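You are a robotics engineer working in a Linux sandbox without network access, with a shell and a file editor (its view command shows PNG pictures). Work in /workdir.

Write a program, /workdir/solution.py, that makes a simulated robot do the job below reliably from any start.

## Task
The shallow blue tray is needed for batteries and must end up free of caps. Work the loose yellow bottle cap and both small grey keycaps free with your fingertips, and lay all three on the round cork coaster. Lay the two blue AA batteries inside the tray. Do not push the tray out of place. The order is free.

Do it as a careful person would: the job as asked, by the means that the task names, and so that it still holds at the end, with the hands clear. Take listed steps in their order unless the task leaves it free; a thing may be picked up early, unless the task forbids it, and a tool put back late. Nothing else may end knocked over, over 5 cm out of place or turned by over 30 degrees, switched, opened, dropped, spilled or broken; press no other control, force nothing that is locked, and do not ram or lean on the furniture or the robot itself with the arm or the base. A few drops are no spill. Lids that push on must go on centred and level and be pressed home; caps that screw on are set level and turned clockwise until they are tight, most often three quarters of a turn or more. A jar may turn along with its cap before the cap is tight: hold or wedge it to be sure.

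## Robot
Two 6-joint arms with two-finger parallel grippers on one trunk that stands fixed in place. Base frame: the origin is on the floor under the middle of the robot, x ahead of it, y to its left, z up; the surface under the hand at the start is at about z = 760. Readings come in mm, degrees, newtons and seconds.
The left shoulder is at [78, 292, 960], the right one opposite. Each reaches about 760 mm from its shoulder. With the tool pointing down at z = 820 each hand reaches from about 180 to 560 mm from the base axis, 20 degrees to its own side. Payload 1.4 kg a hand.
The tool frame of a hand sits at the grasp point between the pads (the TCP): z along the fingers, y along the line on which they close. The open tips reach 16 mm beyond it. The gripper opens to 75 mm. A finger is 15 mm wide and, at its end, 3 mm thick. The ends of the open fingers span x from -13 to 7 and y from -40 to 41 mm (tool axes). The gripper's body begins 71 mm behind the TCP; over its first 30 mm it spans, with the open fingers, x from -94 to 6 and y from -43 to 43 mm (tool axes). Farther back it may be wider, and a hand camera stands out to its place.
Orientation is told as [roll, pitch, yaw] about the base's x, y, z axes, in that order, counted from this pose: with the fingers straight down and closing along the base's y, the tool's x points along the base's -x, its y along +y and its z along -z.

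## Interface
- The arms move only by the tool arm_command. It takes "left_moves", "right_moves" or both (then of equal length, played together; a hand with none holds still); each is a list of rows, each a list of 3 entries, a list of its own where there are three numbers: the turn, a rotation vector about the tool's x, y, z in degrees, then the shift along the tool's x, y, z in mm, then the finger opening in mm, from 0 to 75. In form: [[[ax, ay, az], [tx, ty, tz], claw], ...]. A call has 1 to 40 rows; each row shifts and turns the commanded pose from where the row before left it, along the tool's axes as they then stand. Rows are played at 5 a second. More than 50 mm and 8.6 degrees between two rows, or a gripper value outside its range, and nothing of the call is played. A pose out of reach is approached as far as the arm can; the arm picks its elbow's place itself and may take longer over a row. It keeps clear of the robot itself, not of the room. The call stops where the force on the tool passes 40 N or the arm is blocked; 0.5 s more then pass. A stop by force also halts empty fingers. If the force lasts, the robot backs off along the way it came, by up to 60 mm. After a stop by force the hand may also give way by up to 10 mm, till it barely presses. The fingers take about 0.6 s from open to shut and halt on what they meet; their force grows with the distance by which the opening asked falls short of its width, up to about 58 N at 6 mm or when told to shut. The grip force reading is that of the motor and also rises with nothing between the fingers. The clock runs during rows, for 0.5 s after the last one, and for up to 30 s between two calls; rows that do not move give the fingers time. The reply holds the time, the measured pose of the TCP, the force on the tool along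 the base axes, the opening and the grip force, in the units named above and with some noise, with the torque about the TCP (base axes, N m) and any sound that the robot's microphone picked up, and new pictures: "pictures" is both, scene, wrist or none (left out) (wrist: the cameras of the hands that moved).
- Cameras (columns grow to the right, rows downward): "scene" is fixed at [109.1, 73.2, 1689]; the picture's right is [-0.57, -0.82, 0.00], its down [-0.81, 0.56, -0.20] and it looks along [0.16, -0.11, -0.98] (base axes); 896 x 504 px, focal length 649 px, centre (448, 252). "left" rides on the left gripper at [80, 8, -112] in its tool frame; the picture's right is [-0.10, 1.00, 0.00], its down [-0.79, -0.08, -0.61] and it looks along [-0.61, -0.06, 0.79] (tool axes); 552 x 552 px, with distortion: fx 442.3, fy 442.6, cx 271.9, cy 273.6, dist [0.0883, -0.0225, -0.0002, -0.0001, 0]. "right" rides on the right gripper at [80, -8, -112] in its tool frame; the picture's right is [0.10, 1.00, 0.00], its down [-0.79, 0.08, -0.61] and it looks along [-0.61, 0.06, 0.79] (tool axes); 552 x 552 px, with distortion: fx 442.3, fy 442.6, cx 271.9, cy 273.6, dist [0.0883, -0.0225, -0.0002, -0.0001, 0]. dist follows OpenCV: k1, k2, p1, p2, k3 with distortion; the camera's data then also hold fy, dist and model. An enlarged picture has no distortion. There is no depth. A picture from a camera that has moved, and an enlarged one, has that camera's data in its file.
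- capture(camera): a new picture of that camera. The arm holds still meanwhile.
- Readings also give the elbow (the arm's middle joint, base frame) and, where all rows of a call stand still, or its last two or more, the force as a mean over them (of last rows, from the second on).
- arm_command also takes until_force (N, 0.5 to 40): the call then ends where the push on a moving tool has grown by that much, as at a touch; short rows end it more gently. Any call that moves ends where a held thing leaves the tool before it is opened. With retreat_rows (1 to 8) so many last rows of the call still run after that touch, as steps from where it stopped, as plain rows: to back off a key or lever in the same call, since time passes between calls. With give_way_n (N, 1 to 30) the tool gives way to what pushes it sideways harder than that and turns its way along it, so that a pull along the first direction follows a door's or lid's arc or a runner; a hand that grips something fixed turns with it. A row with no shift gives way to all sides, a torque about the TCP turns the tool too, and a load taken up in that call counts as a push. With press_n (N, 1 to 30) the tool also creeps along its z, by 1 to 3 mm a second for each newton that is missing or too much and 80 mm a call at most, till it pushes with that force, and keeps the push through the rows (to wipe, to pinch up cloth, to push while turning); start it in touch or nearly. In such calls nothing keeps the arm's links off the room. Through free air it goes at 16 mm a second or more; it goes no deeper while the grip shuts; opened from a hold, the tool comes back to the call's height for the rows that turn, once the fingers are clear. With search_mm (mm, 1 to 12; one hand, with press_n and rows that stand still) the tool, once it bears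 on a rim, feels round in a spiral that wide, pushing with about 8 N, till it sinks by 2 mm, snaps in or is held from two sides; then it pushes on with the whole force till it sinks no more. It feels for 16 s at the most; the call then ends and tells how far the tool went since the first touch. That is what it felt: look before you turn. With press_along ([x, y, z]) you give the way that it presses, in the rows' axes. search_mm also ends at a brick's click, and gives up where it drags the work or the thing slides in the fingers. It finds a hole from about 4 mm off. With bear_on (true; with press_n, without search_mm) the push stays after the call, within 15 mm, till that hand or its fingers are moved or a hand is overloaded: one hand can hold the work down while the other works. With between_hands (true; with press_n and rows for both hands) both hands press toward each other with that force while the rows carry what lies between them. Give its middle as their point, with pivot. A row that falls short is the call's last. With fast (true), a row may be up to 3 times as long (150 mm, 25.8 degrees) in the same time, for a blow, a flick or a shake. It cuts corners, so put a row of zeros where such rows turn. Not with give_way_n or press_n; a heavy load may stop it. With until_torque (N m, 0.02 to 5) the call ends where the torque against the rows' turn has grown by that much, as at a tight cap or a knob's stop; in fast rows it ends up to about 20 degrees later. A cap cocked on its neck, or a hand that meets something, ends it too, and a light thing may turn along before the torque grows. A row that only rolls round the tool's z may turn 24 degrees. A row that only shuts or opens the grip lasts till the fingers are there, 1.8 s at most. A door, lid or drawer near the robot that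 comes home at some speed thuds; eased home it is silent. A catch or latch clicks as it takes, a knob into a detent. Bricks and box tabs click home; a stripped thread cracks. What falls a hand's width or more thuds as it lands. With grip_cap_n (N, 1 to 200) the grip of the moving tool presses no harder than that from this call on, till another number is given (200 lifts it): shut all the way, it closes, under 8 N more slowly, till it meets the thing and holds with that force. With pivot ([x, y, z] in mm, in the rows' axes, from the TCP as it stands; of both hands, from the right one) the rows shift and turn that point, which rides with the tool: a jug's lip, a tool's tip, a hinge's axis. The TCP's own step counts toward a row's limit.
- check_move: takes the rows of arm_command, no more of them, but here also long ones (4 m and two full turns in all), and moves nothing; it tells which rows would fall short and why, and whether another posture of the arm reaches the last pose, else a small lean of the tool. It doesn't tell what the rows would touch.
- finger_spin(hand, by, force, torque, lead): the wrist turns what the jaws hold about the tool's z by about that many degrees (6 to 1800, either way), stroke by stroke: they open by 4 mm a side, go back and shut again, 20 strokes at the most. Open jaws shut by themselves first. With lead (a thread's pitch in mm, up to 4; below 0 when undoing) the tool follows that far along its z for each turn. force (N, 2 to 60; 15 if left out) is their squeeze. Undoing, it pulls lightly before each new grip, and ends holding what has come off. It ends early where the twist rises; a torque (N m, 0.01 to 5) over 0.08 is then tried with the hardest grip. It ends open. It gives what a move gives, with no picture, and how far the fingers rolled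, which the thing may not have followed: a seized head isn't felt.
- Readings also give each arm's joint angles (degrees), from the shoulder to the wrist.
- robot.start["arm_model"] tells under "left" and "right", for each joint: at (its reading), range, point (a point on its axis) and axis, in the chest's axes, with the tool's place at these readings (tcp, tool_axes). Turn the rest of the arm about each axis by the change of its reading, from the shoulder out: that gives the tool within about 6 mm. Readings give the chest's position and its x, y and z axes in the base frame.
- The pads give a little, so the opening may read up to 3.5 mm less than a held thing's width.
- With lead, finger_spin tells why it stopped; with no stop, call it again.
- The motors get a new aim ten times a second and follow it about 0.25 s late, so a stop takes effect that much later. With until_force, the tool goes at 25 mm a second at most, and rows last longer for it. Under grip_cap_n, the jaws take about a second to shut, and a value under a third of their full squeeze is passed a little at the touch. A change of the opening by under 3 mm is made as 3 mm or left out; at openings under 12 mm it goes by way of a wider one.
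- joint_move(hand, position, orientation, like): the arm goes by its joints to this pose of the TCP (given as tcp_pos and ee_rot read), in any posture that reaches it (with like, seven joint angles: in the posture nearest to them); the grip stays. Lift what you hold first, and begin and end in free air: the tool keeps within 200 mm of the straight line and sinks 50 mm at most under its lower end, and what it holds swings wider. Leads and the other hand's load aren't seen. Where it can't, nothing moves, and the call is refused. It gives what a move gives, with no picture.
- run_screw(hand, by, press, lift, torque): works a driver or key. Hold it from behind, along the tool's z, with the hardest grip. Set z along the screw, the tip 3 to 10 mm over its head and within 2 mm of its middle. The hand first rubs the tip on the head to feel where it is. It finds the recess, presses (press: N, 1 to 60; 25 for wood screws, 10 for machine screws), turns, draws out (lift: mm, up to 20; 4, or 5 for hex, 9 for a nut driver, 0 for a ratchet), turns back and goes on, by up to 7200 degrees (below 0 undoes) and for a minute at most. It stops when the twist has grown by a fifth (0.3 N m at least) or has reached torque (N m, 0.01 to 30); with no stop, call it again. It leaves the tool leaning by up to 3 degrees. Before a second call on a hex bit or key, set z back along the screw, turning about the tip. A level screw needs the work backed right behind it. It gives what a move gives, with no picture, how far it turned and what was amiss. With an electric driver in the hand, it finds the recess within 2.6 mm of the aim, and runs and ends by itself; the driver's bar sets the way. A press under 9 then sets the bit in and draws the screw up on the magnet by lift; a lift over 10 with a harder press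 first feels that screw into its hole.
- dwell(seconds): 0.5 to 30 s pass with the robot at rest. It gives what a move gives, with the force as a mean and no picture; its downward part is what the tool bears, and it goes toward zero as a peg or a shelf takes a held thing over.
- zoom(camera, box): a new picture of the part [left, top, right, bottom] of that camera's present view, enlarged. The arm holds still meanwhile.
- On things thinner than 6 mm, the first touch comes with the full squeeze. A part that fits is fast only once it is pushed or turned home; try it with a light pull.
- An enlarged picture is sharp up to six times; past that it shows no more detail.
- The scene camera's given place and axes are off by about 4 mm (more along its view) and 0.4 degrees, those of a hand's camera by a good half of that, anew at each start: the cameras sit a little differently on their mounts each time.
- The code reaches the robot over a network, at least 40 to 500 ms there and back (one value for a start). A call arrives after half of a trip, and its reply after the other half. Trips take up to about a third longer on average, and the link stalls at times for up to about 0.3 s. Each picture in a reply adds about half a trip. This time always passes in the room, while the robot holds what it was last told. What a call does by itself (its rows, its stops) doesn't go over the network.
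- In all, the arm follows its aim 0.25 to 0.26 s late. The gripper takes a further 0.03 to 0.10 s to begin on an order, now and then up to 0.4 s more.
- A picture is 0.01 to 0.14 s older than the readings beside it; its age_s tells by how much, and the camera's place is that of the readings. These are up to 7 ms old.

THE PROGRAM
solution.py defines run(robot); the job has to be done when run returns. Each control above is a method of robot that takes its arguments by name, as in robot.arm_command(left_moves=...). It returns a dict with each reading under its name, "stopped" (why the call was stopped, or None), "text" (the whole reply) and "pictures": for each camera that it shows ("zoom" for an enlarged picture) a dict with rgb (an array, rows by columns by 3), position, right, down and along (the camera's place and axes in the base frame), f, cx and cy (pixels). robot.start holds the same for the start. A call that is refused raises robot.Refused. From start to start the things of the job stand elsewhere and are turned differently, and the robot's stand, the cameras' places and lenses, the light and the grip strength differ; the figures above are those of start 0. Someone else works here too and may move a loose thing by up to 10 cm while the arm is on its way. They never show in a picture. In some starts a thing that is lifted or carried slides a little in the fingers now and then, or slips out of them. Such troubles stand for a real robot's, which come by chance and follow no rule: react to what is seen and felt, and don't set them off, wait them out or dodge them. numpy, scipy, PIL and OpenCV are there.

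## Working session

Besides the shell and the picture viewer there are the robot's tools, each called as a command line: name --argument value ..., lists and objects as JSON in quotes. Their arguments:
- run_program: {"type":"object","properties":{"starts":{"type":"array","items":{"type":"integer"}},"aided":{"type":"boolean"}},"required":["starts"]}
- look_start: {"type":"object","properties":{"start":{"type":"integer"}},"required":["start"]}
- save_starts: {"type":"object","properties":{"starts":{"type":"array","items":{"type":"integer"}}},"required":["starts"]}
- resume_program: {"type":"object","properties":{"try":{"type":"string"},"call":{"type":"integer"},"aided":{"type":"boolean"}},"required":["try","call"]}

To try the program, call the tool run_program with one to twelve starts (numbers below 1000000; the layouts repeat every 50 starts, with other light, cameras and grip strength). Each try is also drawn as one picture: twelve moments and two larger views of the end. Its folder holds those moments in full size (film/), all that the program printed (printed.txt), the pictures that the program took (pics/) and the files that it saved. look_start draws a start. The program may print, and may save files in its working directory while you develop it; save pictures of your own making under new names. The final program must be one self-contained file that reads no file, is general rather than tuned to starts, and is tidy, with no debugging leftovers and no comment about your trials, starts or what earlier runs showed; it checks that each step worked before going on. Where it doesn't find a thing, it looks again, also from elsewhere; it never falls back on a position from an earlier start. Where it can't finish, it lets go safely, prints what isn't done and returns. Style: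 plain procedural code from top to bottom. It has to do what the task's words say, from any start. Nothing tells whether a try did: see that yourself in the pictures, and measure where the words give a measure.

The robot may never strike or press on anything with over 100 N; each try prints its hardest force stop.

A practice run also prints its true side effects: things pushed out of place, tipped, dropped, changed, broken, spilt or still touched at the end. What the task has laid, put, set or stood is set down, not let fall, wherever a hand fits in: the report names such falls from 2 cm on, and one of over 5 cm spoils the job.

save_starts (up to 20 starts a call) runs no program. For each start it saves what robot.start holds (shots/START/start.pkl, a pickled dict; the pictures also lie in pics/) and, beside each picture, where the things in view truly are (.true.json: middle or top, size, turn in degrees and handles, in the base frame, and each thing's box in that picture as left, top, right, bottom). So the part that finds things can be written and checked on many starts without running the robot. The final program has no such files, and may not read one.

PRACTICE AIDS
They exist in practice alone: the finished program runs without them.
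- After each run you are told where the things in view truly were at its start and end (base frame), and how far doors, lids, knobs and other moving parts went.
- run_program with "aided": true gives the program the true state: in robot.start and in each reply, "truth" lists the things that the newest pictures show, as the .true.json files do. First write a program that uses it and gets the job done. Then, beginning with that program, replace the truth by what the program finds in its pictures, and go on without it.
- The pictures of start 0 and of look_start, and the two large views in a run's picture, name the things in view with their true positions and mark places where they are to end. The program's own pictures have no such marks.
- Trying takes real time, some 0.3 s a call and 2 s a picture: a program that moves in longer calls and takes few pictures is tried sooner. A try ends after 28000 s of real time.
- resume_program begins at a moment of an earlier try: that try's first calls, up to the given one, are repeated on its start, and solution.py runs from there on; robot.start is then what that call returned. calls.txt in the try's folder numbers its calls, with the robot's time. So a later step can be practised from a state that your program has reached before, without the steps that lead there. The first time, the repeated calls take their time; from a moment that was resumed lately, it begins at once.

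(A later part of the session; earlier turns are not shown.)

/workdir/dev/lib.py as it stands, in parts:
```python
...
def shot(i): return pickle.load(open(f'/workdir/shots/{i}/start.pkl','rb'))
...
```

View /workdir/dev/v.png

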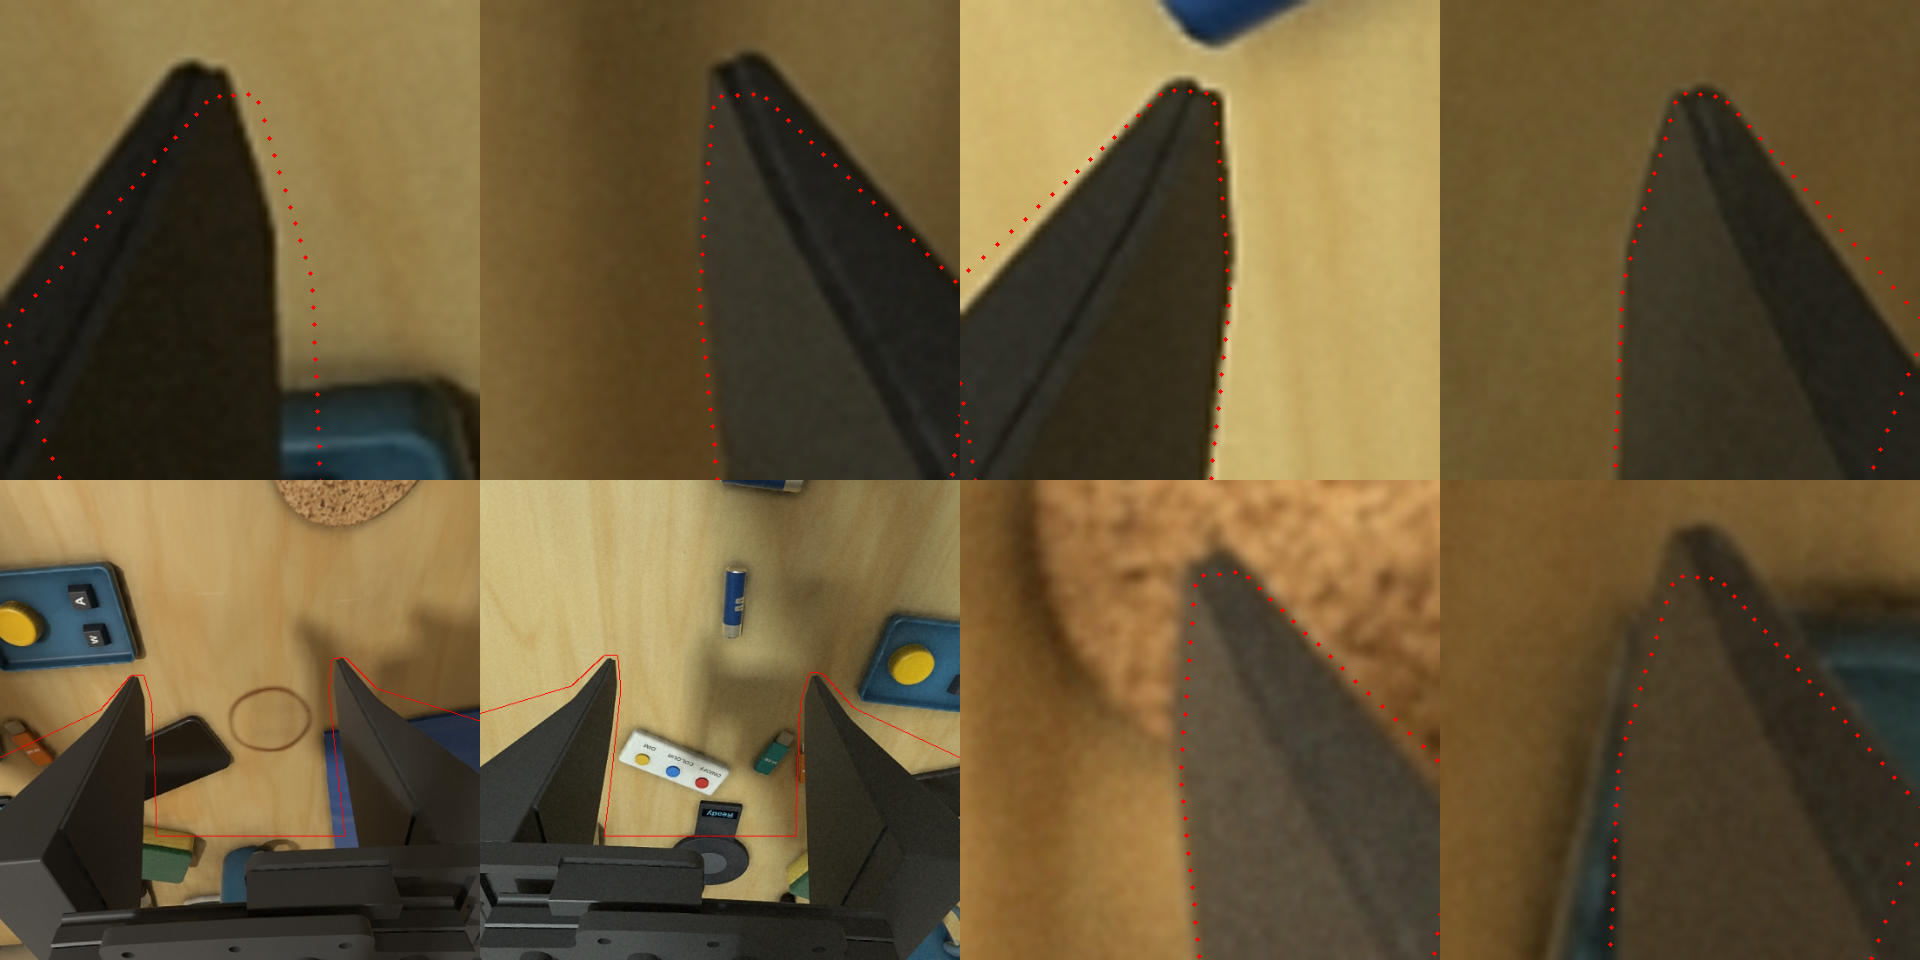

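```bash
cd /workdir; ls; ls dev src runs; cat src/a_geometry.py
```

```text
dev
pics
runs
shots
solution.py
src
start0
dev:
D.pkl
a10.py
a2.py
a3.py
a4.py
a5.py
a6.py
a7.py
a8.py
a9.py
base.py
base2.py
e1.py
e2.py
e3.py
kin.py
lib.py
list.py
list2.py
s1.png
s2.png
sheet.py
t1.py
v.png
vis0.py
vis1.py

runs:
004_start0
005_start0
005_start3
006_start8

src:
a_geometry.py
b_vision.py
"""Moves the bottle cap and both keycaps from the blue tray to the cork coaster, then lays both batteries in the tray.

The scene camera tells roughly where things are, and the hand cameras place them exactly. The tray's rim serves as the
gauge for each arm's joint offsets, and the fingertips as the gauge for each hand camera's mount.
Units are mm, degrees and newtons. A thing's pose is (x, y, yaw) on the desk; a hand's pose is (position, tool axes).
"""
import cv2
import numpy as np
from scipy.optimize import least_squares
from scipy.spatial.transform import Rotation

DESK = 760.0
TRAY_FLOOR = 3.6
TRAY_INSIDE = np.array([33.0, 50.0])
SLEEVE = 37.5
WOOD = np.array([215.0, 170.0, 100.0])

# Length, width, height and corner radius of each kind of thing, and how many of it there are.
SIZE = {'tray': (75.0, 110.0, 14.0, 6.0), 'coaster': (100.0, 100.0, 6.0, 50.0), 'cap': (31.5, 31.5, 13.0, 15.75),
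        'battery': (50.5, 14.4, 14.4, 1.0), 'keycap': (18.0, 18.0, 9.0, 1.0)}
COUNT = {'tray': 1, 'coaster': 1, 'cap': 1, 'battery': 2, 'keycap': 2}
GOAL = {'cap': 'coaster', 'keycap': 'coaster', 'battery': 'tray'}

# A finger's cross-sections from the tip up: z, front x, back x and thickness in the tool frame.
FINGER = np.array([[16.0, 4.0, -9.0, 2.5], [-8.0, 6.0, -33.0, 7.0], [-50.0, 14.0, -75.0, 38.0]])
GRIP_POINT = np.array([-3.0, 0.0, 12.0])

JOINTS = [0, 1, 3, 4, 5, 6]
FRICTION_LAG = np.array([0.15, 0.68, 0.45, 0.33, 0.2, 0.22])
OFFSET_SPREAD = np.array([0.5, 1.0, 1.2, 1.2, 1.2, 3.0])
ELBOW_UP = np.array([0.0, 35.0, 90.0, 35.0, 90.0, 0.0])


# ---------------------------------------------------------------- geometry

def rotation(vector):
    return cv2.Rodrigues(np.radians(np.array(vector, float)))[0]


def tool_axes(yaw, lean=0.0, roll=0.0):
    """Fingers down, turned by yaw, with their tips leaning forward by lean."""
    return rotation([0, 0, yaw]) @ rotation([0, -lean, 0]) @ rotation([roll, 0, 0]) @ np.diag([-1.0, 1.0, -1.0])


def to_world(pose, points, foot=0.0):
    return np.asarray(points, float) @ rotation([0, 0, pose[2]]).T + [pose[0], pose[1], foot]


def to_local(pose, points):
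    return (np.asarray(points, float)[..., :2] - pose[:2]) @ rotation([0, 0, pose[2]])[:2, :2]


def box_distance(points, half, radius):
    """Signed distance of points from a rounded box about the origin; below zero inside."""
    beyond = np.abs(points) - (np.asarray(half) - radius)
    return np.linalg.norm(np.maximum(beyond, 0), axis=-1) + np.minimum(beyond.max(axis=-1), 0) - radius


def distance_from(thing, points):
    length, width, _, radius = SIZE[thing['kind']]
    return box_distance(to_local(thing['pose'], points), (length / 2, width / 2), radius)


def contour(kind, z=0.0, inset=0.0):
    """A thing's outline at one height, in its own frame."""
    length, width, _, radius = SIZE[kind]
    angles = np.radians((np.linspace(0, 90, 7) + 90 * np.arange(4)[:, None]).ravel())
    corners = np.repeat([[1, 1], [-1, 1], [-1, -1], [1, -1]], 7, axis=0)
    radius = max(radius - inset, 1.0)
    points = corners * (np.array([length, width]) / 2 - inset - radius) + radius * np.c_[np.cos(angles), np.sin(angles)]
    return np.c_[points, np.full(len(points), z)]


def solid(kind):
    """Points whose convex hull is the thing."""
    layers = {'tray': [(14, 1), (13.7, 0.3), (13, 0), (0, 0)], 'cap': [(13, 2.8), (12.2, 0.9), (10.2, 0), (0, 0)],
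              'keycap': [(9, 2.7), (0, 0.3)]}
    return np.vstack([contour(kind, z, inset) for z, inset in layers[kind]])


def finger_points(opening, side, levels, across=2):
    """Points on the inner and outer face of one finger at the given tool z levels."""
    points = []
    for z in levels:
        front, back, thickness = (np.interp(-z, -FINGER[:, 0], FINGER[:, k]) for k in (1, 2, 3))
        points += [(x, side * (opening / 2 + y), z) for x in np.linspace(front, back, across) for y in (0, thickness)]
    return np.array(points)


# ---------------------------------------------------------------- kinematics

def make_arm(start, name):
    model = start['arm_model'][name]
    part = {key: np.array(model[key], float)[JOINTS] for key in ('at', 'range', 'point', 'axis')}
    arm = {'name': name, 'zero': part['at'], 'range': part['range'], 'points': part['point'],
           'axes': part['axis'] / np.linalg.norm(part['axis'], axis=1, keepdims=True),
           'chest': np.array(start['chest position'], float), 'tcp': np.array(model['tcp'], float),
           'tool': Rotation.from_matrix(np.transpose(model['tool_axes'])).as_matrix(),
           'offsets': np.zeros(6), 'doubt': np.diag(OFFSET_SPREAD ** 2), 'mount': np.zeros(3), 'sag': np.zeros(6),
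           'opening': 75.0, 'load': None, 'gauged': False, 'mount_gauged': False}
    take_readings(arm, start)
    arm['aim'] = arm['joints']
    return arm


def take_readings(arm, reply):
    name = arm['name']
    roll, pitch, yaw = reply[name + '_ee_rot']
    read = np.array(reply[name + '_tcp_pos'], float), tool_axes(yaw, -pitch, roll)
    arm['joints'] = inverse(arm, read, np.array(reply[name + '_joint angles'], float)[JOINTS])[0]
    arm['width'] = reply[name + '_width']
    arm['lift_force'] = reply[name + '_contact_force'][2]


def forward(arm, joints):
    """The TCP's position, the tool's axes, and the TCP's shift and turn for a degree of each joint."""
    turn, shift, axes, points = np.eye(3), arm['chest'], [], []
    for axis, point, angle in zip(arm['axes'], arm['points'], joints - arm['zero']):
        axes.append(turn @ axis)
        points.append(turn @ point + shift)
        step = rotation(axis * angle)
        shift = shift + turn @ (point - step @ point)
        turn = turn @ step
    position = turn @ arm['tcp'] + shift
    return position, turn @ arm['tool'], np.hstack([np.radians(np.cross(axes, position - points)), axes]).T


def inverse(arm, pose, joints=ELBOW_UP):
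    """Joint angles for a pose, and whether they reach it."""
    weight = np.array([1, 1, 1, 3.5, 3.5, 3.5])
    for _ in range(30):
        position, axes, jacobian = forward(arm, joints)
        error = weight * np.r_[pose[0] - position, Rotation.from_matrix(pose[1] @ axes.T).as_rotvec(degrees=True)]
        if np.linalg.norm(error) < 0.02:
            return joints, True
        jacobian = weight[:, None] * jacobian
        step = np.linalg.solve(jacobian.T @ jacobian + 0.01 * np.eye(6), jacobian.T @ error)
        joints = joints + step * min(1.0, 25 / np.abs(step).max())
    return joints, False


def hand_pose(arm):
    """Where the hand truly is: the readings, corrected by the joint offsets."""
    return forward(arm, arm['joints'] + arm['offsets'])[:2]
```

```bash
cd /workdir; cat src/b_vision.py
```

```text
# ---------------------------------------------------------------- cameras

def make_camera(picture):
    return {'position': np.array(picture['position'], float),
            'axes': np.array([picture['right'], picture['down'], picture['along']], float),
            'focal': np.array([picture['f'], picture.get('fy', picture['f'])]),
            'centre': np.array([picture['cx'], picture['cy']]), 'bend': picture.get('dist', (0.0, 0.0))[:2]}


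def project(camera, points):
    seen = (points - camera['position']) @ camera['axes'].T
    flat = seen[..., :2] / np.maximum(seen[..., 2:], 1.0)
    square = np.minimum((flat ** 2).sum(axis=-1, keepdims=True), 1.5)
    return flat * (1 + camera['bend'][0] * square + camera['bend'][1] * square ** 2) * camera['focal'] + camera['centre']


def camera_on_tool(arm, picture):
    """A hand camera's place in its tool's frame."""
    position, axes, _ = forward(arm, arm['joints'])
    camera = make_camera(picture)
    return dict(camera, position=(camera['position'] - position) @ axes + arm['mount'], axes=camera['axes'] @ axes)


def camera_in_world(arm, on_tool, offsets):
    position, axes, _ = forward(arm, arm['joints'] + offsets)
    return dict(on_tool, position=position + axes @ on_tool['position'], axes=on_tool['axes'] @ axes.T)


def sample(image, pixels, outside=np.nan):
    pixels = pixels.astype(np.float32)
    return cv2.remap(image, pixels[..., 0], pixels[..., 1], cv2.INTER_LINEAR, borderValue=(outside,) * 3)


def blur(image, sigma):
    return cv2.GaussianBlur(image.astype(np.float32), (0, 0), sigma)


def ramp(values, zero, one):
    return np.clip((values - zero) / (one - zero), 0, 1)


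def blueness(rgb):
    return (rgb[..., 2] - rgb[..., 0]) / (rgb[..., 2] + rgb[..., 0] + 10)


def wood_colour(rgb):
    """The desk's colour where it is lit, by which a camera's pictures are balanced."""
    pixels = blur(rgb, 1.5).reshape(-1, 3)
    pixels = pixels[(blueness(pixels) < -0.23) & (pixels[:, 0] < 252) & (pixels[:, 1] > 0.65 * pixels[:, 0])]
    if len(pixels) < 1000:
        return WOOD
    return np.median(pixels[pixels[:, 1] >= np.median(pixels[:, 1])], axis=0)


def hand_mask(arm, on_tool, shape):
    """Where a hand hides the desk from its own camera."""
    parts = [finger_points(arm['width'], side, FINGER[k:k + 2, 0]) for side in (-1, 1) for k in (0, 1)]
    if arm['load']:
        parts.append(arm['load']['hull'])
    mask = np.zeros(shape, np.uint8)
    for part in parts:
        cv2.fillConvexPoly(mask, cv2.convexHull(project(on_tool, part).round().astype(np.int32)), 1)
    mask[int(0.75 * shape[0]):] = 1
    return cv2.dilate(mask, np.ones((9, 9), np.uint8))


def arms_mask(arms, camera, shape):
    """Where the arms may hide the desk from the scene camera."""
    mask = np.zeros(shape, np.uint8)
    for arm in arms:
        position, axes = hand_pose(arm)
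        for z in np.linspace(-220, -25, 8):
            centre = position + axes @ [-30, 0, z]
            depth = (centre - camera['position']) @ camera['axes'][2]
            if depth > 100:
                pixel = project(camera, centre).round().astype(int).tolist()
                cv2.circle(mask, pixel, int(65 * camera['focal'][0] / depth), 1, -1)
    return mask


def make_view(picture, camera, wood, hidden):
    """A colour-balanced picture, with a map for each kind of thing of how much each pixel looks like it."""
    sharp = blur(picture['rgb'] * (WOOD / wood), 0.8)
    rgb = blur(sharp, 0.8)
    blue = blueness(rgb)
    green_red = (rgb[..., 1] + 3) / (rgb[..., 0] + 3)
    green_blue = (rgb[..., 1] + 3) / (rgb[..., 2] + 3)
    maps = {'tray': ramp(blue, -0.15, 0.05) * ramp(green_blue, 1.3, 1.12),
            'coaster': ramp(blue, -0.2, -0.28) * ramp(green_blue, 3.2, 2.6),
            'cap': ramp(green_blue, 2.0, 2.6) * ramp(green_red, 0.58, 0.66),
            'battery': ramp(blue, 0.0, 0.12) * ramp(green_blue, 0.92, 0.74),
            'keycap': ramp(blue, -0.3, -0.2) * ramp(blue, 0.1, 0.0) * ramp(rgb[..., 1], 150, 110)}
    return {'camera': camera, 'sharp': sharp, 'blue': blue, 'maps': maps, 'clear': (1 - hidden).astype(np.float32)}


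# ---------------------------------------------------------------- finding things

def disc(diameter):
    return cv2.getStructuringElement(cv2.MORPH_ELLIPSE, (int(diameter) | 1,) * 2)


def graininess(view, pixels, clear):
    """How speckled the desk is, as cork is and wood is not."""
    light = np.log(sample(view['sharp'], pixels, 100.0)[..., 1] + 10)
    grain = blur(np.abs(light - cv2.medianBlur(light, 5)), 1.5)
    warm = (sample(view['maps']['coaster'], pixels, 0.0) > 0.5) & clear
    calm = np.percentile(grain[warm], 25) if warm.any() else 1.0
    return ramp(grain, 1.5 * calm + 0.002, 2.5 * calm + 0.006)


def without_large_patches(likeness, width, area):
    """Drops from a map the patches that are too large to be the thing."""
    mask = cv2.morphologyEx((blur(likeness, 1.0) > 0.5).astype(np.uint8), cv2.MORPH_OPEN, disc(0.6 * width))
    _, labels, stats, _ = cv2.connectedComponentsWithStats(mask)
    large = (stats[labels, cv2.CC_STAT_AREA] > 4 * area) & (labels > 0)
    return likeness * (cv2.dilate(large.astype(np.uint8), disc(0.6 * width)) == 0)


def spot(view, centre, span, kinds):
    """Rough poses of things within span of a point, by matching their footprints on a plan of the desk."""
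    cell = 1.25
    xs, ys = (np.arange(middle - half, middle + half, cell) for middle, half in zip(centre, span))
    grid = np.stack(np.meshgrid(xs, ys, [DESK + 8], indexing='ij'), axis=-1)[:, :, 0]
    pixels = project(view['camera'], grid)
    clear = sample(view['clear'], pixels, 0.0) > 0.99
    found = []
    for kind in kinds:
        length, width, _, radius = SIZE[kind]
        length = SLEEVE if kind == 'battery' else length
        likeness = sample(view['maps'][kind], pixels, 0.0) * clear
        if kind == 'coaster':
            likeness = likeness * graininess(view, pixels, clear)
        likeness = without_large_patches(likeness, min(width, 30) / cell, length * width / cell ** 2)
        likeness = np.where(clear, likeness, 0.2).astype(np.float32)
        steps = np.arange(-int(0.7 * max(length, width) / cell) - 6, int(0.7 * max(length, width) / cell) + 7) * cell
        patch = np.stack(np.meshgrid(steps, steps, indexing='ij'), axis=-1)
        yaws = {'tray': np.arange(-90, 90, 6), 'battery': np.arange(-90, 90, 12)}.get(kind, [0])
        scores = []
        for yaw in yaws:
            edge = box_distance(to_local(np.array([0, 0, yaw]), patch), (length / 2, width / 2), radius)
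            inside, around = edge < 0, (edge > 2) & (edge < 8)
            scores.append(cv2.filter2D(likeness, -1, inside / inside.sum() - around / around.sum()))
        score, best_yaw = np.max(scores, axis=0), np.argmax(scores, axis=0)
        for _ in range(COUNT[kind] + 3):
            peak = np.unravel_index(score.argmax(), score.shape)
            if score[peak] < 0.35:
                break
            thing = {'kind': kind, 'pose': np.r_[grid[peak][:2], yaws[best_yaw[peak]]], 'score': float(score[peak])}
            found.append(thing)
            score[distance_from(thing, grid) < 0.35 * width] = 0
    return found


def silhouette(camera, points):
    """Samples of a convex body's outline: its points in space, and the outward directions in the picture."""
    pixels = project(camera, points)
    hull = cv2.convexHull(pixels.astype(np.float32), returnPoints=False)[:, 0]
    samples, normals = [], []
    for a, b in zip(hull, np.roll(hull, -1)):
        run = pixels[b] - pixels[a]
        length = np.linalg.norm(run)
        normal = np.array([run[1], -run[0]]) / (length + 1e-9)
        normal *= np.sign(normal @ (pixels[a] - pixels.mean(axis=0)))
        count = int(length / 3 + 0.6)
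        for share in (np.arange(count) + 0.5) / max(count, 1):
            samples.append(points[a] + share * (points[b] - points[a]))
            normals.append(normal)
    return np.reshape(samples, (-1, 3)), np.reshape(normals, (-1, 2))


def trace_edges(view, likeness, pixels, normals, reach):
    """The edge along each normal, where the likeness drops: its pixel, and whether there is one."""
    def along(image, shifts):
        return sample(image, pixels[:, None] + normals[:, None] * shifts[..., None])

    shifts = np.arange(-reach - 2.5, reach + 2.6, 0.5)
    profile = along(likeness, shifts)
    drop = np.nan_to_num(profile[:, :-10] - profile[:, 10:]) * (1 - 0.3 * (shifts[5:-5] / reach) ** 2)
    rough = shifts[5:-5][drop.argmax(axis=1)]
    near = np.arange(-3, 3.1, 0.25)
    colours = np.nan_to_num(along(view['sharp'], rough[:, None] + near))
    change = colours[:, -1] - colours[:, 0]
    change -= 0.75 * change.mean(axis=1, keepdims=True)
    slope = np.diff((colours * change[:, None]).sum(axis=2), axis=1)
    slope = np.maximum(slope - 0.5 * slope.max(axis=1, keepdims=True), 0)
    exact = rough + slope @ (near[1:] - 0.125) / (slope.sum(axis=1) + 1e-9)
    return pixels + normals * exact[:, None], drop.max(axis=1) > 0.3


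def fit_outline(view, likeness, outline, place, guess, spread, reaches):
    """Fits a model to the edges in a picture.

    outline(values) gives samples of the model and their normals, and place(values, samples) their pixels. The values
    are held to the guess by the matrix spread. Gives the values, their covariance, and the number of samples that lie
    on an edge with their share of those in view.
    """
    values, doubt, hits, share = guess, spread @ spread.T, 0, 0.0
    for reach in reaches:
        samples, normals = outline(values)
        if len(samples) < 8:
            return guess, doubt, 0, 0.0
        pixels = place(values, samples)
        in_view = np.isfinite(sample(likeness, pixels[None])[0])
        edges, traced = trace_edges(view, likeness, pixels, normals, reach)
        if traced.sum() < 8:
            return guess, doubt, 0, 0.0
        samples, normals, edges = samples[traced], normals[traced], edges[traced]

        def misfit(scaled):
            miss = ((place(guess + spread @ scaled, samples) - edges) * normals).sum(axis=1) / (reach / 5)
            return np.r_[np.sign(miss) * np.sqrt(np.log1p(miss ** 2)), scaled]

        fit = least_squares(misfit, np.linalg.solve(spread, values - guess), method='lm', max_nfev=300)
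        values = guess + spread @ fit.x
        doubt = spread @ np.linalg.inv(fit.jac.T @ fit.jac) @ spread.T
        hits = int((np.abs(fit.fun[:len(samples)]) < 1.3).sum())
        share = hits / max(in_view.sum(), 1)
    return values, doubt, hits, share


def visible(view, likeness):
    return np.where(view['clear'] > 0, likeness, np.nan).astype(np.float32)


def shifted(camera, pose, foot):
    """The camera as it stands in a thing's own frame."""
    turn = rotation([0, 0, pose[2]])
    return dict(camera, position=(camera['position'] - [pose[0], pose[1], foot]) @ turn, axes=camera['axes'] @ turn)


def gauge_mount(arm, view):
    """Finds by the fingertips how the hand camera sits on its mount."""
    camera = view['on_tool']
    likeness = np.where(view['blue'] < 0.0, -np.log(view['sharp'][..., 1] + 5), np.nan).astype(np.float32)

    def moved(shift):
        return dict(camera, position=camera['position'] + shift)

    def outline(shift):
        parts = [silhouette(moved(shift), finger_points(arm['width'], side, FINGER[:2, 0])) for side in (-1, 1)]
        samples, normals = (np.vstack(part) for part in zip(*parts))
        return samples[samples[:, 2] > 0], normals[samples[:, 2] > 0]

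    shift, doubt, hits, share = fit_outline(view, likeness, outline, lambda values, samples: project(moved(values), samples),
                                            np.zeros(3), 3.0 * np.eye(3), (16, 8, 4))
    if hits > 40 and share > 0.75:
        arm['mount'] = arm['mount'] + shift
        arm['mount_gauged'] = True
    return shift, doubt, hits, share


def gauge_on_tray(arm, view, tray, yaw_spread):
    """Fits the tray's rim, and with it the arm's joint offsets. The walls mirror the desk, so their foot is left out."""
    def camera(values):
        return shifted(camera_in_world(arm, view['on_tool'], values[3:]), values[:3], DESK)

    def outline(values):
        samples, normals = silhouette(camera(values), solid('tray'))
        return samples[samples[:, 2] > 9], normals[samples[:, 2] > 9]

    spread = np.diag([15.0, 15.0, yaw_spread, 0, 0, 0, 0, 0, 0])
    spread[3:, 3:] = np.linalg.cholesky(arm['doubt'] + 0.07 ** 2 * np.eye(6))
    values, doubt, hits, share = fit_outline(
        view, visible(view, view['maps']['tray']), outline, lambda values, samples: project(camera(values), samples),
        np.r_[tray['pose'], arm['offsets']], spread, (24, 12, 5, 3))
    tray['fit'] = hits, share
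    if hits < 30 or share < 0.5:
        return False
    tray['pose'], arm['offsets'], arm['doubt'] = values[:3], values[3:], doubt[3:, 3:]
    view['camera'] = camera_in_world(arm, view['on_tool'], arm['offsets'])
    return True


def fit_cap(view, thing):
    """Fits the outline of the bottle cap or a keycap."""
    kind = thing['kind']
    likeness = view['maps'][kind]
    if kind == 'cap' and thing['rests_on'] == 'tray':
        likeness = ramp(view['blue'], 0.1, -0.3)

    def camera(pose):
        return shifted(view['camera'], pose, thing['foot'])

    fits = [fit_outline(view, visible(view, likeness), lambda pose: silhouette(camera(pose), solid(kind)),
                        lambda pose, samples: project(camera(pose), samples), np.r_[thing['pose'][:2], yaw],
                        np.diag([5.0, 5.0, 25.0 if kind == 'keycap' else 0.1]), (9, 5, 4))
            for yaw in ((0, 30, 60) if kind == 'keycap' else (0,))]
    pose, _, hits, share = max(fits, key=lambda fit: fit[2])
    thing['fit'] = hits, share
    if hits >= 12:
        thing['pose'] = pose
    return hits >= 12


def sleeve_frame(camera):
    """For a camera in a battery's frame: the ways from the axis toward the camera and square to that."""
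    toward = camera['position'] * [0, 1, 1]
    toward /= np.linalg.norm(toward)
    return toward, np.cross(toward, [1, 0, 0])


def battery_middle(view, camera, on_tray):
    """How far along its axis a battery's middle lies, from its blue sleeve and the silver band at one end of that."""
    toward, across = sleeve_frame(camera)
    along = np.arange(-50, 50.1, 0.5)
    angles = np.radians(np.linspace(-40, 40, 9))[:, None, None]
    surface = along[:, None] * [1, 0, 0] + SIZE['battery'][1] / 2 * (np.cos(angles) * toward + np.sin(angles) * across)
    pixels = project(camera, surface)
    sleeve = np.percentile(sample(view['maps']['battery'], pixels, 0.0), 70, axis=0)
    offset = np.abs(along[:, None] - along) - SLEEVE / 2
    match = ((offset < 0) * 1.0 - ((offset > 0) & (offset < 6))) @ sleeve
    middle = along[np.argmax(np.where(np.abs(along) < 19, match, -np.inf))]
    blue = np.median(sample(view['blue'], pixels, 0.1 if on_tray else -0.4), axis=0)
    ends = [np.median(blue[np.abs(along - middle - side * (SLEEVE / 2 + 6)) < 4]) for side in (-1, 1)]
    band = 1 if (ends[1] < ends[0]) == on_tray else -1
    return middle + band * 5.8, ends


def fit_battery(view, thing):
    """Fits the flanks of a battery's sleeve, then finds its middle."""
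    radius = SIZE['battery'][1] / 2

    def camera(pose):
        return shifted(view['camera'], pose, thing['foot'] + radius)

    def outline(pose):
        across = sleeve_frame(camera(pose))[1]
        sides = np.repeat([-1, 1], 21)[:, None]
        samples = np.tile(np.linspace(-15, 15, 21), 2)[:, None] * [1, 0, 0] + sides * radius * across
        run = project(camera(pose), samples + [1, 0, 0]) - project(camera(pose), samples)
        normals = run[:, ::-1] * [1, -1] / np.linalg.norm(run, axis=1, keepdims=True)
        outward = project(camera(pose), samples + sides * across) - project(camera(pose), samples)
        return samples, normals * np.sign((normals * outward).sum(axis=1, keepdims=True))

    pose, _, hits, share = fit_outline(view, visible(view, view['maps']['battery']), outline,
                                       lambda pose, samples: project(camera(pose), samples), thing['pose'],
                                       np.diag([3.0, 3.0, 15.0]), (12, 8, 7))
    thing['fit'] = hits, share
    if hits < 14:
        return False
    middle, thing['ends'] = battery_middle(view, camera(pose), thing['rests_on'] == 'tray')
    thing['pose'] = np.r_[to_world(pose, [middle, 0, 0])[:2], pose[2]]
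    return True
```

```bash
cd /workdir; cat dev/lib.py; echo -------; cat dev/t1.py; echo -------; cat dev/base2.py; echo ------; cat dev/e3.py
```

```text
import pickle,json,glob,time,sys
exec(open('/workdir/src/a_geometry.py').read());exec(open('/workdir/src/b_vision.py').read())
np.set_printoptions(suppress=True,linewidth=200,precision=2)
NAME={'lid':'cap','coaster':'coaster','spare w keycap':'keycap','spare a keycap':'keycap','alkaline battery':'battery','battery tray':'tray'}
def truth(i):
    th={}
    for c in ['scene','left','right']:
        for t in json.load(open(f'/workdir/shots/{i}/pics/000_{c}.true.json'))['things']:
            if 'centre' in t and t['name'] in NAME: th[(t['name'],tuple(t['centre']))]=t
    return list(th.values())
def shot(i): return pickle.load(open(f'/workdir/shots/{i}/start.pkl','rb'))
def wrist_view(arm,pic,wood=None):
    on=camera_on_tool(arm,pic)
    v=make_view(pic,camera_in_world(arm,on,arm['offsets']),wood_colour(pic['rgb']) if wood is None else wood,hand_mask(arm,on,pic['rgb'].shape[:2]));v['on_tool']=on
    return v
-------
exec(open('dev/lib.py').read())
M=[];o=[]
for i in range(40):
    s=shot(i)
    for h in ['left','right']:
        arm=make_arm(s,h);v=wrist_view(arm,s['pictures'][h]);sh,d,hits,share=gauge_mount(arm,v)
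        M.append(np.r_[sh,np.sqrt(np.diag(d)),hits,share])
        if i in(5,12,8):
            v=wrist_view(arm,s['pictures'][h]);im=s['pictures'][h]['rgb'].copy()
            if i==8:
                im[cv2.Canny((v['clear']*255).astype(np.uint8),50,100)>0]=(255,0,0);o.append(cv2.resize(im,(480,480)));continue
            for side in (-1,1):
                X,n=silhouette(v['on_tool'],finger_points(75,side,FINGER[:2,0]));uv=project(v['on_tool'],X);c=project(v['on_tool'],np.array([4,side*38,16.])).astype(int)-[40,15]
                z=cv2.resize(im[c[1]:c[1]+80,c[0]:c[0]+80],None,fx=6,fy=6,interpolation=cv2.INTER_CUBIC)
                for p in uv: cv2.circle(z,tuple(((p-c)*6+2.5).round().astype(int).tolist()),2,(255,0,0),-1)
                if side==1 or i==5:o.append(z)
M=np.array(M);print(M[0::2].mean(0),M[0::2].std(0));print(M[1::2].mean(0),M[1::2].std(0));print(np.sort(M[:,7]))
cv2.imwrite('dev/v.png',np.vstack([np.hstack(o[:4]),np.hstack(o[4:8])])[:,:,::-1])
-------
import numpy as np, pickle, cv2
from scipy.spatial.transform import Rotation as Rot
np.set_printoptions(suppress=True,linewidth=200,precision=2)
DOWN = np.diag([-1.0, 1.0, -1.0])
J=[0,1,3,4,5,6]
LOG=[];CMD={};S={}
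def rot_of(rpy): return Rot.from_euler('xyz', rpy, degrees=True).as_matrix() @ DOWN
def pose(r,h): return np.array(r[h+'_tcp_pos'],float), rot_of(r[h+'_ee_rot'])
def fk(h,q):
    m=S['model'][h];R=np.eye(3);t=np.array(S['chest'],float);A=[];O=[]
    for j,a in zip(J,q):
        ax=np.array(m['axis'][j])/np.linalg.norm(m['axis'][j]);p=np.array(m['point'][j])
        A.append(R@ax);O.append(R@p+t)
        Rj=cv2.Rodrigues(ax*np.radians(a-m['at'][j]))[0]
        t=t+R@(p-Rj@p);R=R@Rj
    p=R@np.array(m['tcp'])+t
    Jm=np.radians(np.vstack([np.cross(A,p-np.array(O)).T,np.array(A).T*200]))
    return p,R@Rot.from_matrix(np.array(m['tool_axes']).T).as_matrix(),Jm
def ik(h,p,R,q):
    q=np.array(q,float)
    for _ in range(40):
        a,b,Jm=fk(h,q);e=np.r_[p-a,200*Rot.from_matrix(R@b.T).as_rotvec()]
        if np.linalg.norm(e)<.01:break
        d=np.linalg.solve(Jm.T@Jm+1e-3*np.eye(6),Jm.T@e);q+=d*min(1,15/abs(d).max())
    return q
def rows(p0,R0,p1,R1,claw,step=40,turn=8):
    rv=Rot.from_matrix(R0.T@R1).as_rotvec(degrees=True)
    n=int(max(1,np.ceil(np.linalg.norm(p1-p0)/step),np.ceil(np.linalg.norm(rv)/turn)))
    out=[];R=R0
    for i in range(n):
        out.append([list(map(float,rv/n)),list(map(float,R.T@(p1-p0)/n)),float(claw)])
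        R=R@Rot.from_rotvec(rv/n,degrees=True).as_matrix()
    return out
BAND=np.array([.12,.65,.45,.3,.15,.18])
def go(robot,h,p,R,claw,tag='',step=40,hold=1,comp=True,**kw):
    p=np.array(p,float);r0=S['r']
    qr=ik(h,*pose(r0,h),np.array(r0[h+'_joint angles'])[J]);qs=ik(h,p,R,qr);qc=ik(h,*CMD[h],qr)
    b=qc-qr;d=qs-qr;s=np.sign(d)
    lead=np.where(abs(d)>.05,s*np.clip(s*b,BAND,2.2*BAND),b-d)
    pc,Rc,_=fk(h,qs+lead*comp)
    rw=rows(*CMD[h],pc,Rc,claw,step)+[[[0,0,0],[0,0,0],float(claw)]]*hold
    r=robot.arm_command(**{h+'_moves':rw},**kw)
    CMD[h]=(pc,Rc);S['r']=r
    q2=ik(h,*pose(r,h),qs)
    short=any('out of reach' in k for k in r)
    print(f'{tag:6s}',h[0],'err',pose(r,h)[0]-p,'d',d,'lag',qs+lead*comp-q2,'F',r[h+'_contact_force'],r['stopped'] or '','SHORT' if short else '')
    if r['stopped'] or short: CMD[h]=pose(r,h)
    LOG.append((tag,h,p,R,dict(r)))
    return r
def keep(tag,h,r):
    LOG.append((tag,h,None,None,dict(r))); return r
def save():
    pickle.dump(LOG,open('log.pkl','wb'))
    print('\n'*1500)
def true(r,name): return [t for t in r['truth'] if t['name']==name and 'centre' in t]
def init(robot):
    s=robot.start;S.update(model=s['arm_model'],chest=s['chest position'],r=s)
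    for h in ['left','right']: CMD[h]=pose(s,h)
    keep('start','left',s)
    return s
------
def run(robot):
    s=init(robot)
    tr=np.array(true(s,'battery tray')[0]['centre'])
    go(robot,'right',[260,-330,960],DOWN,75,'park')
    rng=np.random.default_rng(1)
    for h,sg in (('left',-1),('right',1)):
        for k in range(12):
            R=rot_of([rng.uniform(-5,5),rng.uniform(-28,-14),sg*rng.uniform(0,70)])
            p=tr+[rng.uniform(-10,10),rng.uniform(-10,10),8]-R[:,2]*rng.uniform(45,130)
            go(robot,h,p,R,75,'r')
            go(robot,h,p,R,75,'r2',pictures='wrist')
        R=rot_of([0,-20,sg*30]);p=tr+[0,0,50]-R[:,2]*20
        go(robot,h,p,R,75,'a');go(robot,h,p,R,75,'a',pictures='wrist')
        for d in ([0,3,0],[0,-3,0],[3,0,0],[-3,0,0],[0,0,3],[0,0,-3],[0,0,-10]):
            go(robot,h,p+d,R,75,'s');go(robot,h,p+d,R,75,'s2',pictures='wrist')
        if h=='left':
            for lean in (0,25):
                R=rot_of([0,-lean,-30]);p=tr+[-20,100,50]
                go(robot,h,p,R,30,'p')
                for z in np.arange(790,762,-3.):
                    p[2]=z;go(robot,h,p,R,30,'t%d'%z)
                p[2]=830;go(robot,h,p,R,30,'p')
            for roll in (0,90):
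                R=rot_of([0,-85,0])@Rot.from_euler('z',roll,degrees=True).as_matrix();p=np.array([520,150,980.])
                go(robot,h,[400,200,950],rot_of([0,-40,0]),20,'f')
                r=go(robot,h,p,R,0 if roll else 30,'f',hold=3)
                c=s['pictures']['scene'];v=pose(r,h)[0]-c['position']-[15,0,0];u=c['cx']+c['f']*(v@c['right'])/(v@c['along']);w=c['cy']+c['f']*(v@c['down'])/(v@c['along'])
                keep('zs',h,robot.zoom(camera='scene',box=[int(u-80),int(max(0,w-45)),int(u+80),int(w+45)]))
            go(robot,h,[400,200,950],rot_of([0,-40,0]),20,'f')
            go(robot,h,[300,300,940],DOWN,75,'park')
    save()
```

```bash
cd /workdir; cat > dev/t2.py <<'E'
exec(open('dev/lib.py').read())
o=[]
for i,h in ((5,'left'),(12,'right')):
    im=shot(i)['pictures'][h]['rgb']
    o.append(cv2.resize(im[200:552,:],None,fx=1.6,fy=1.6,interpolation=cv2.INTER_CUBIC))
cv2.imwrite('dev/v.png',np.vstack(o)[:,:,::-1])
E
python dev/t2.py
```

```text
(no output)
```

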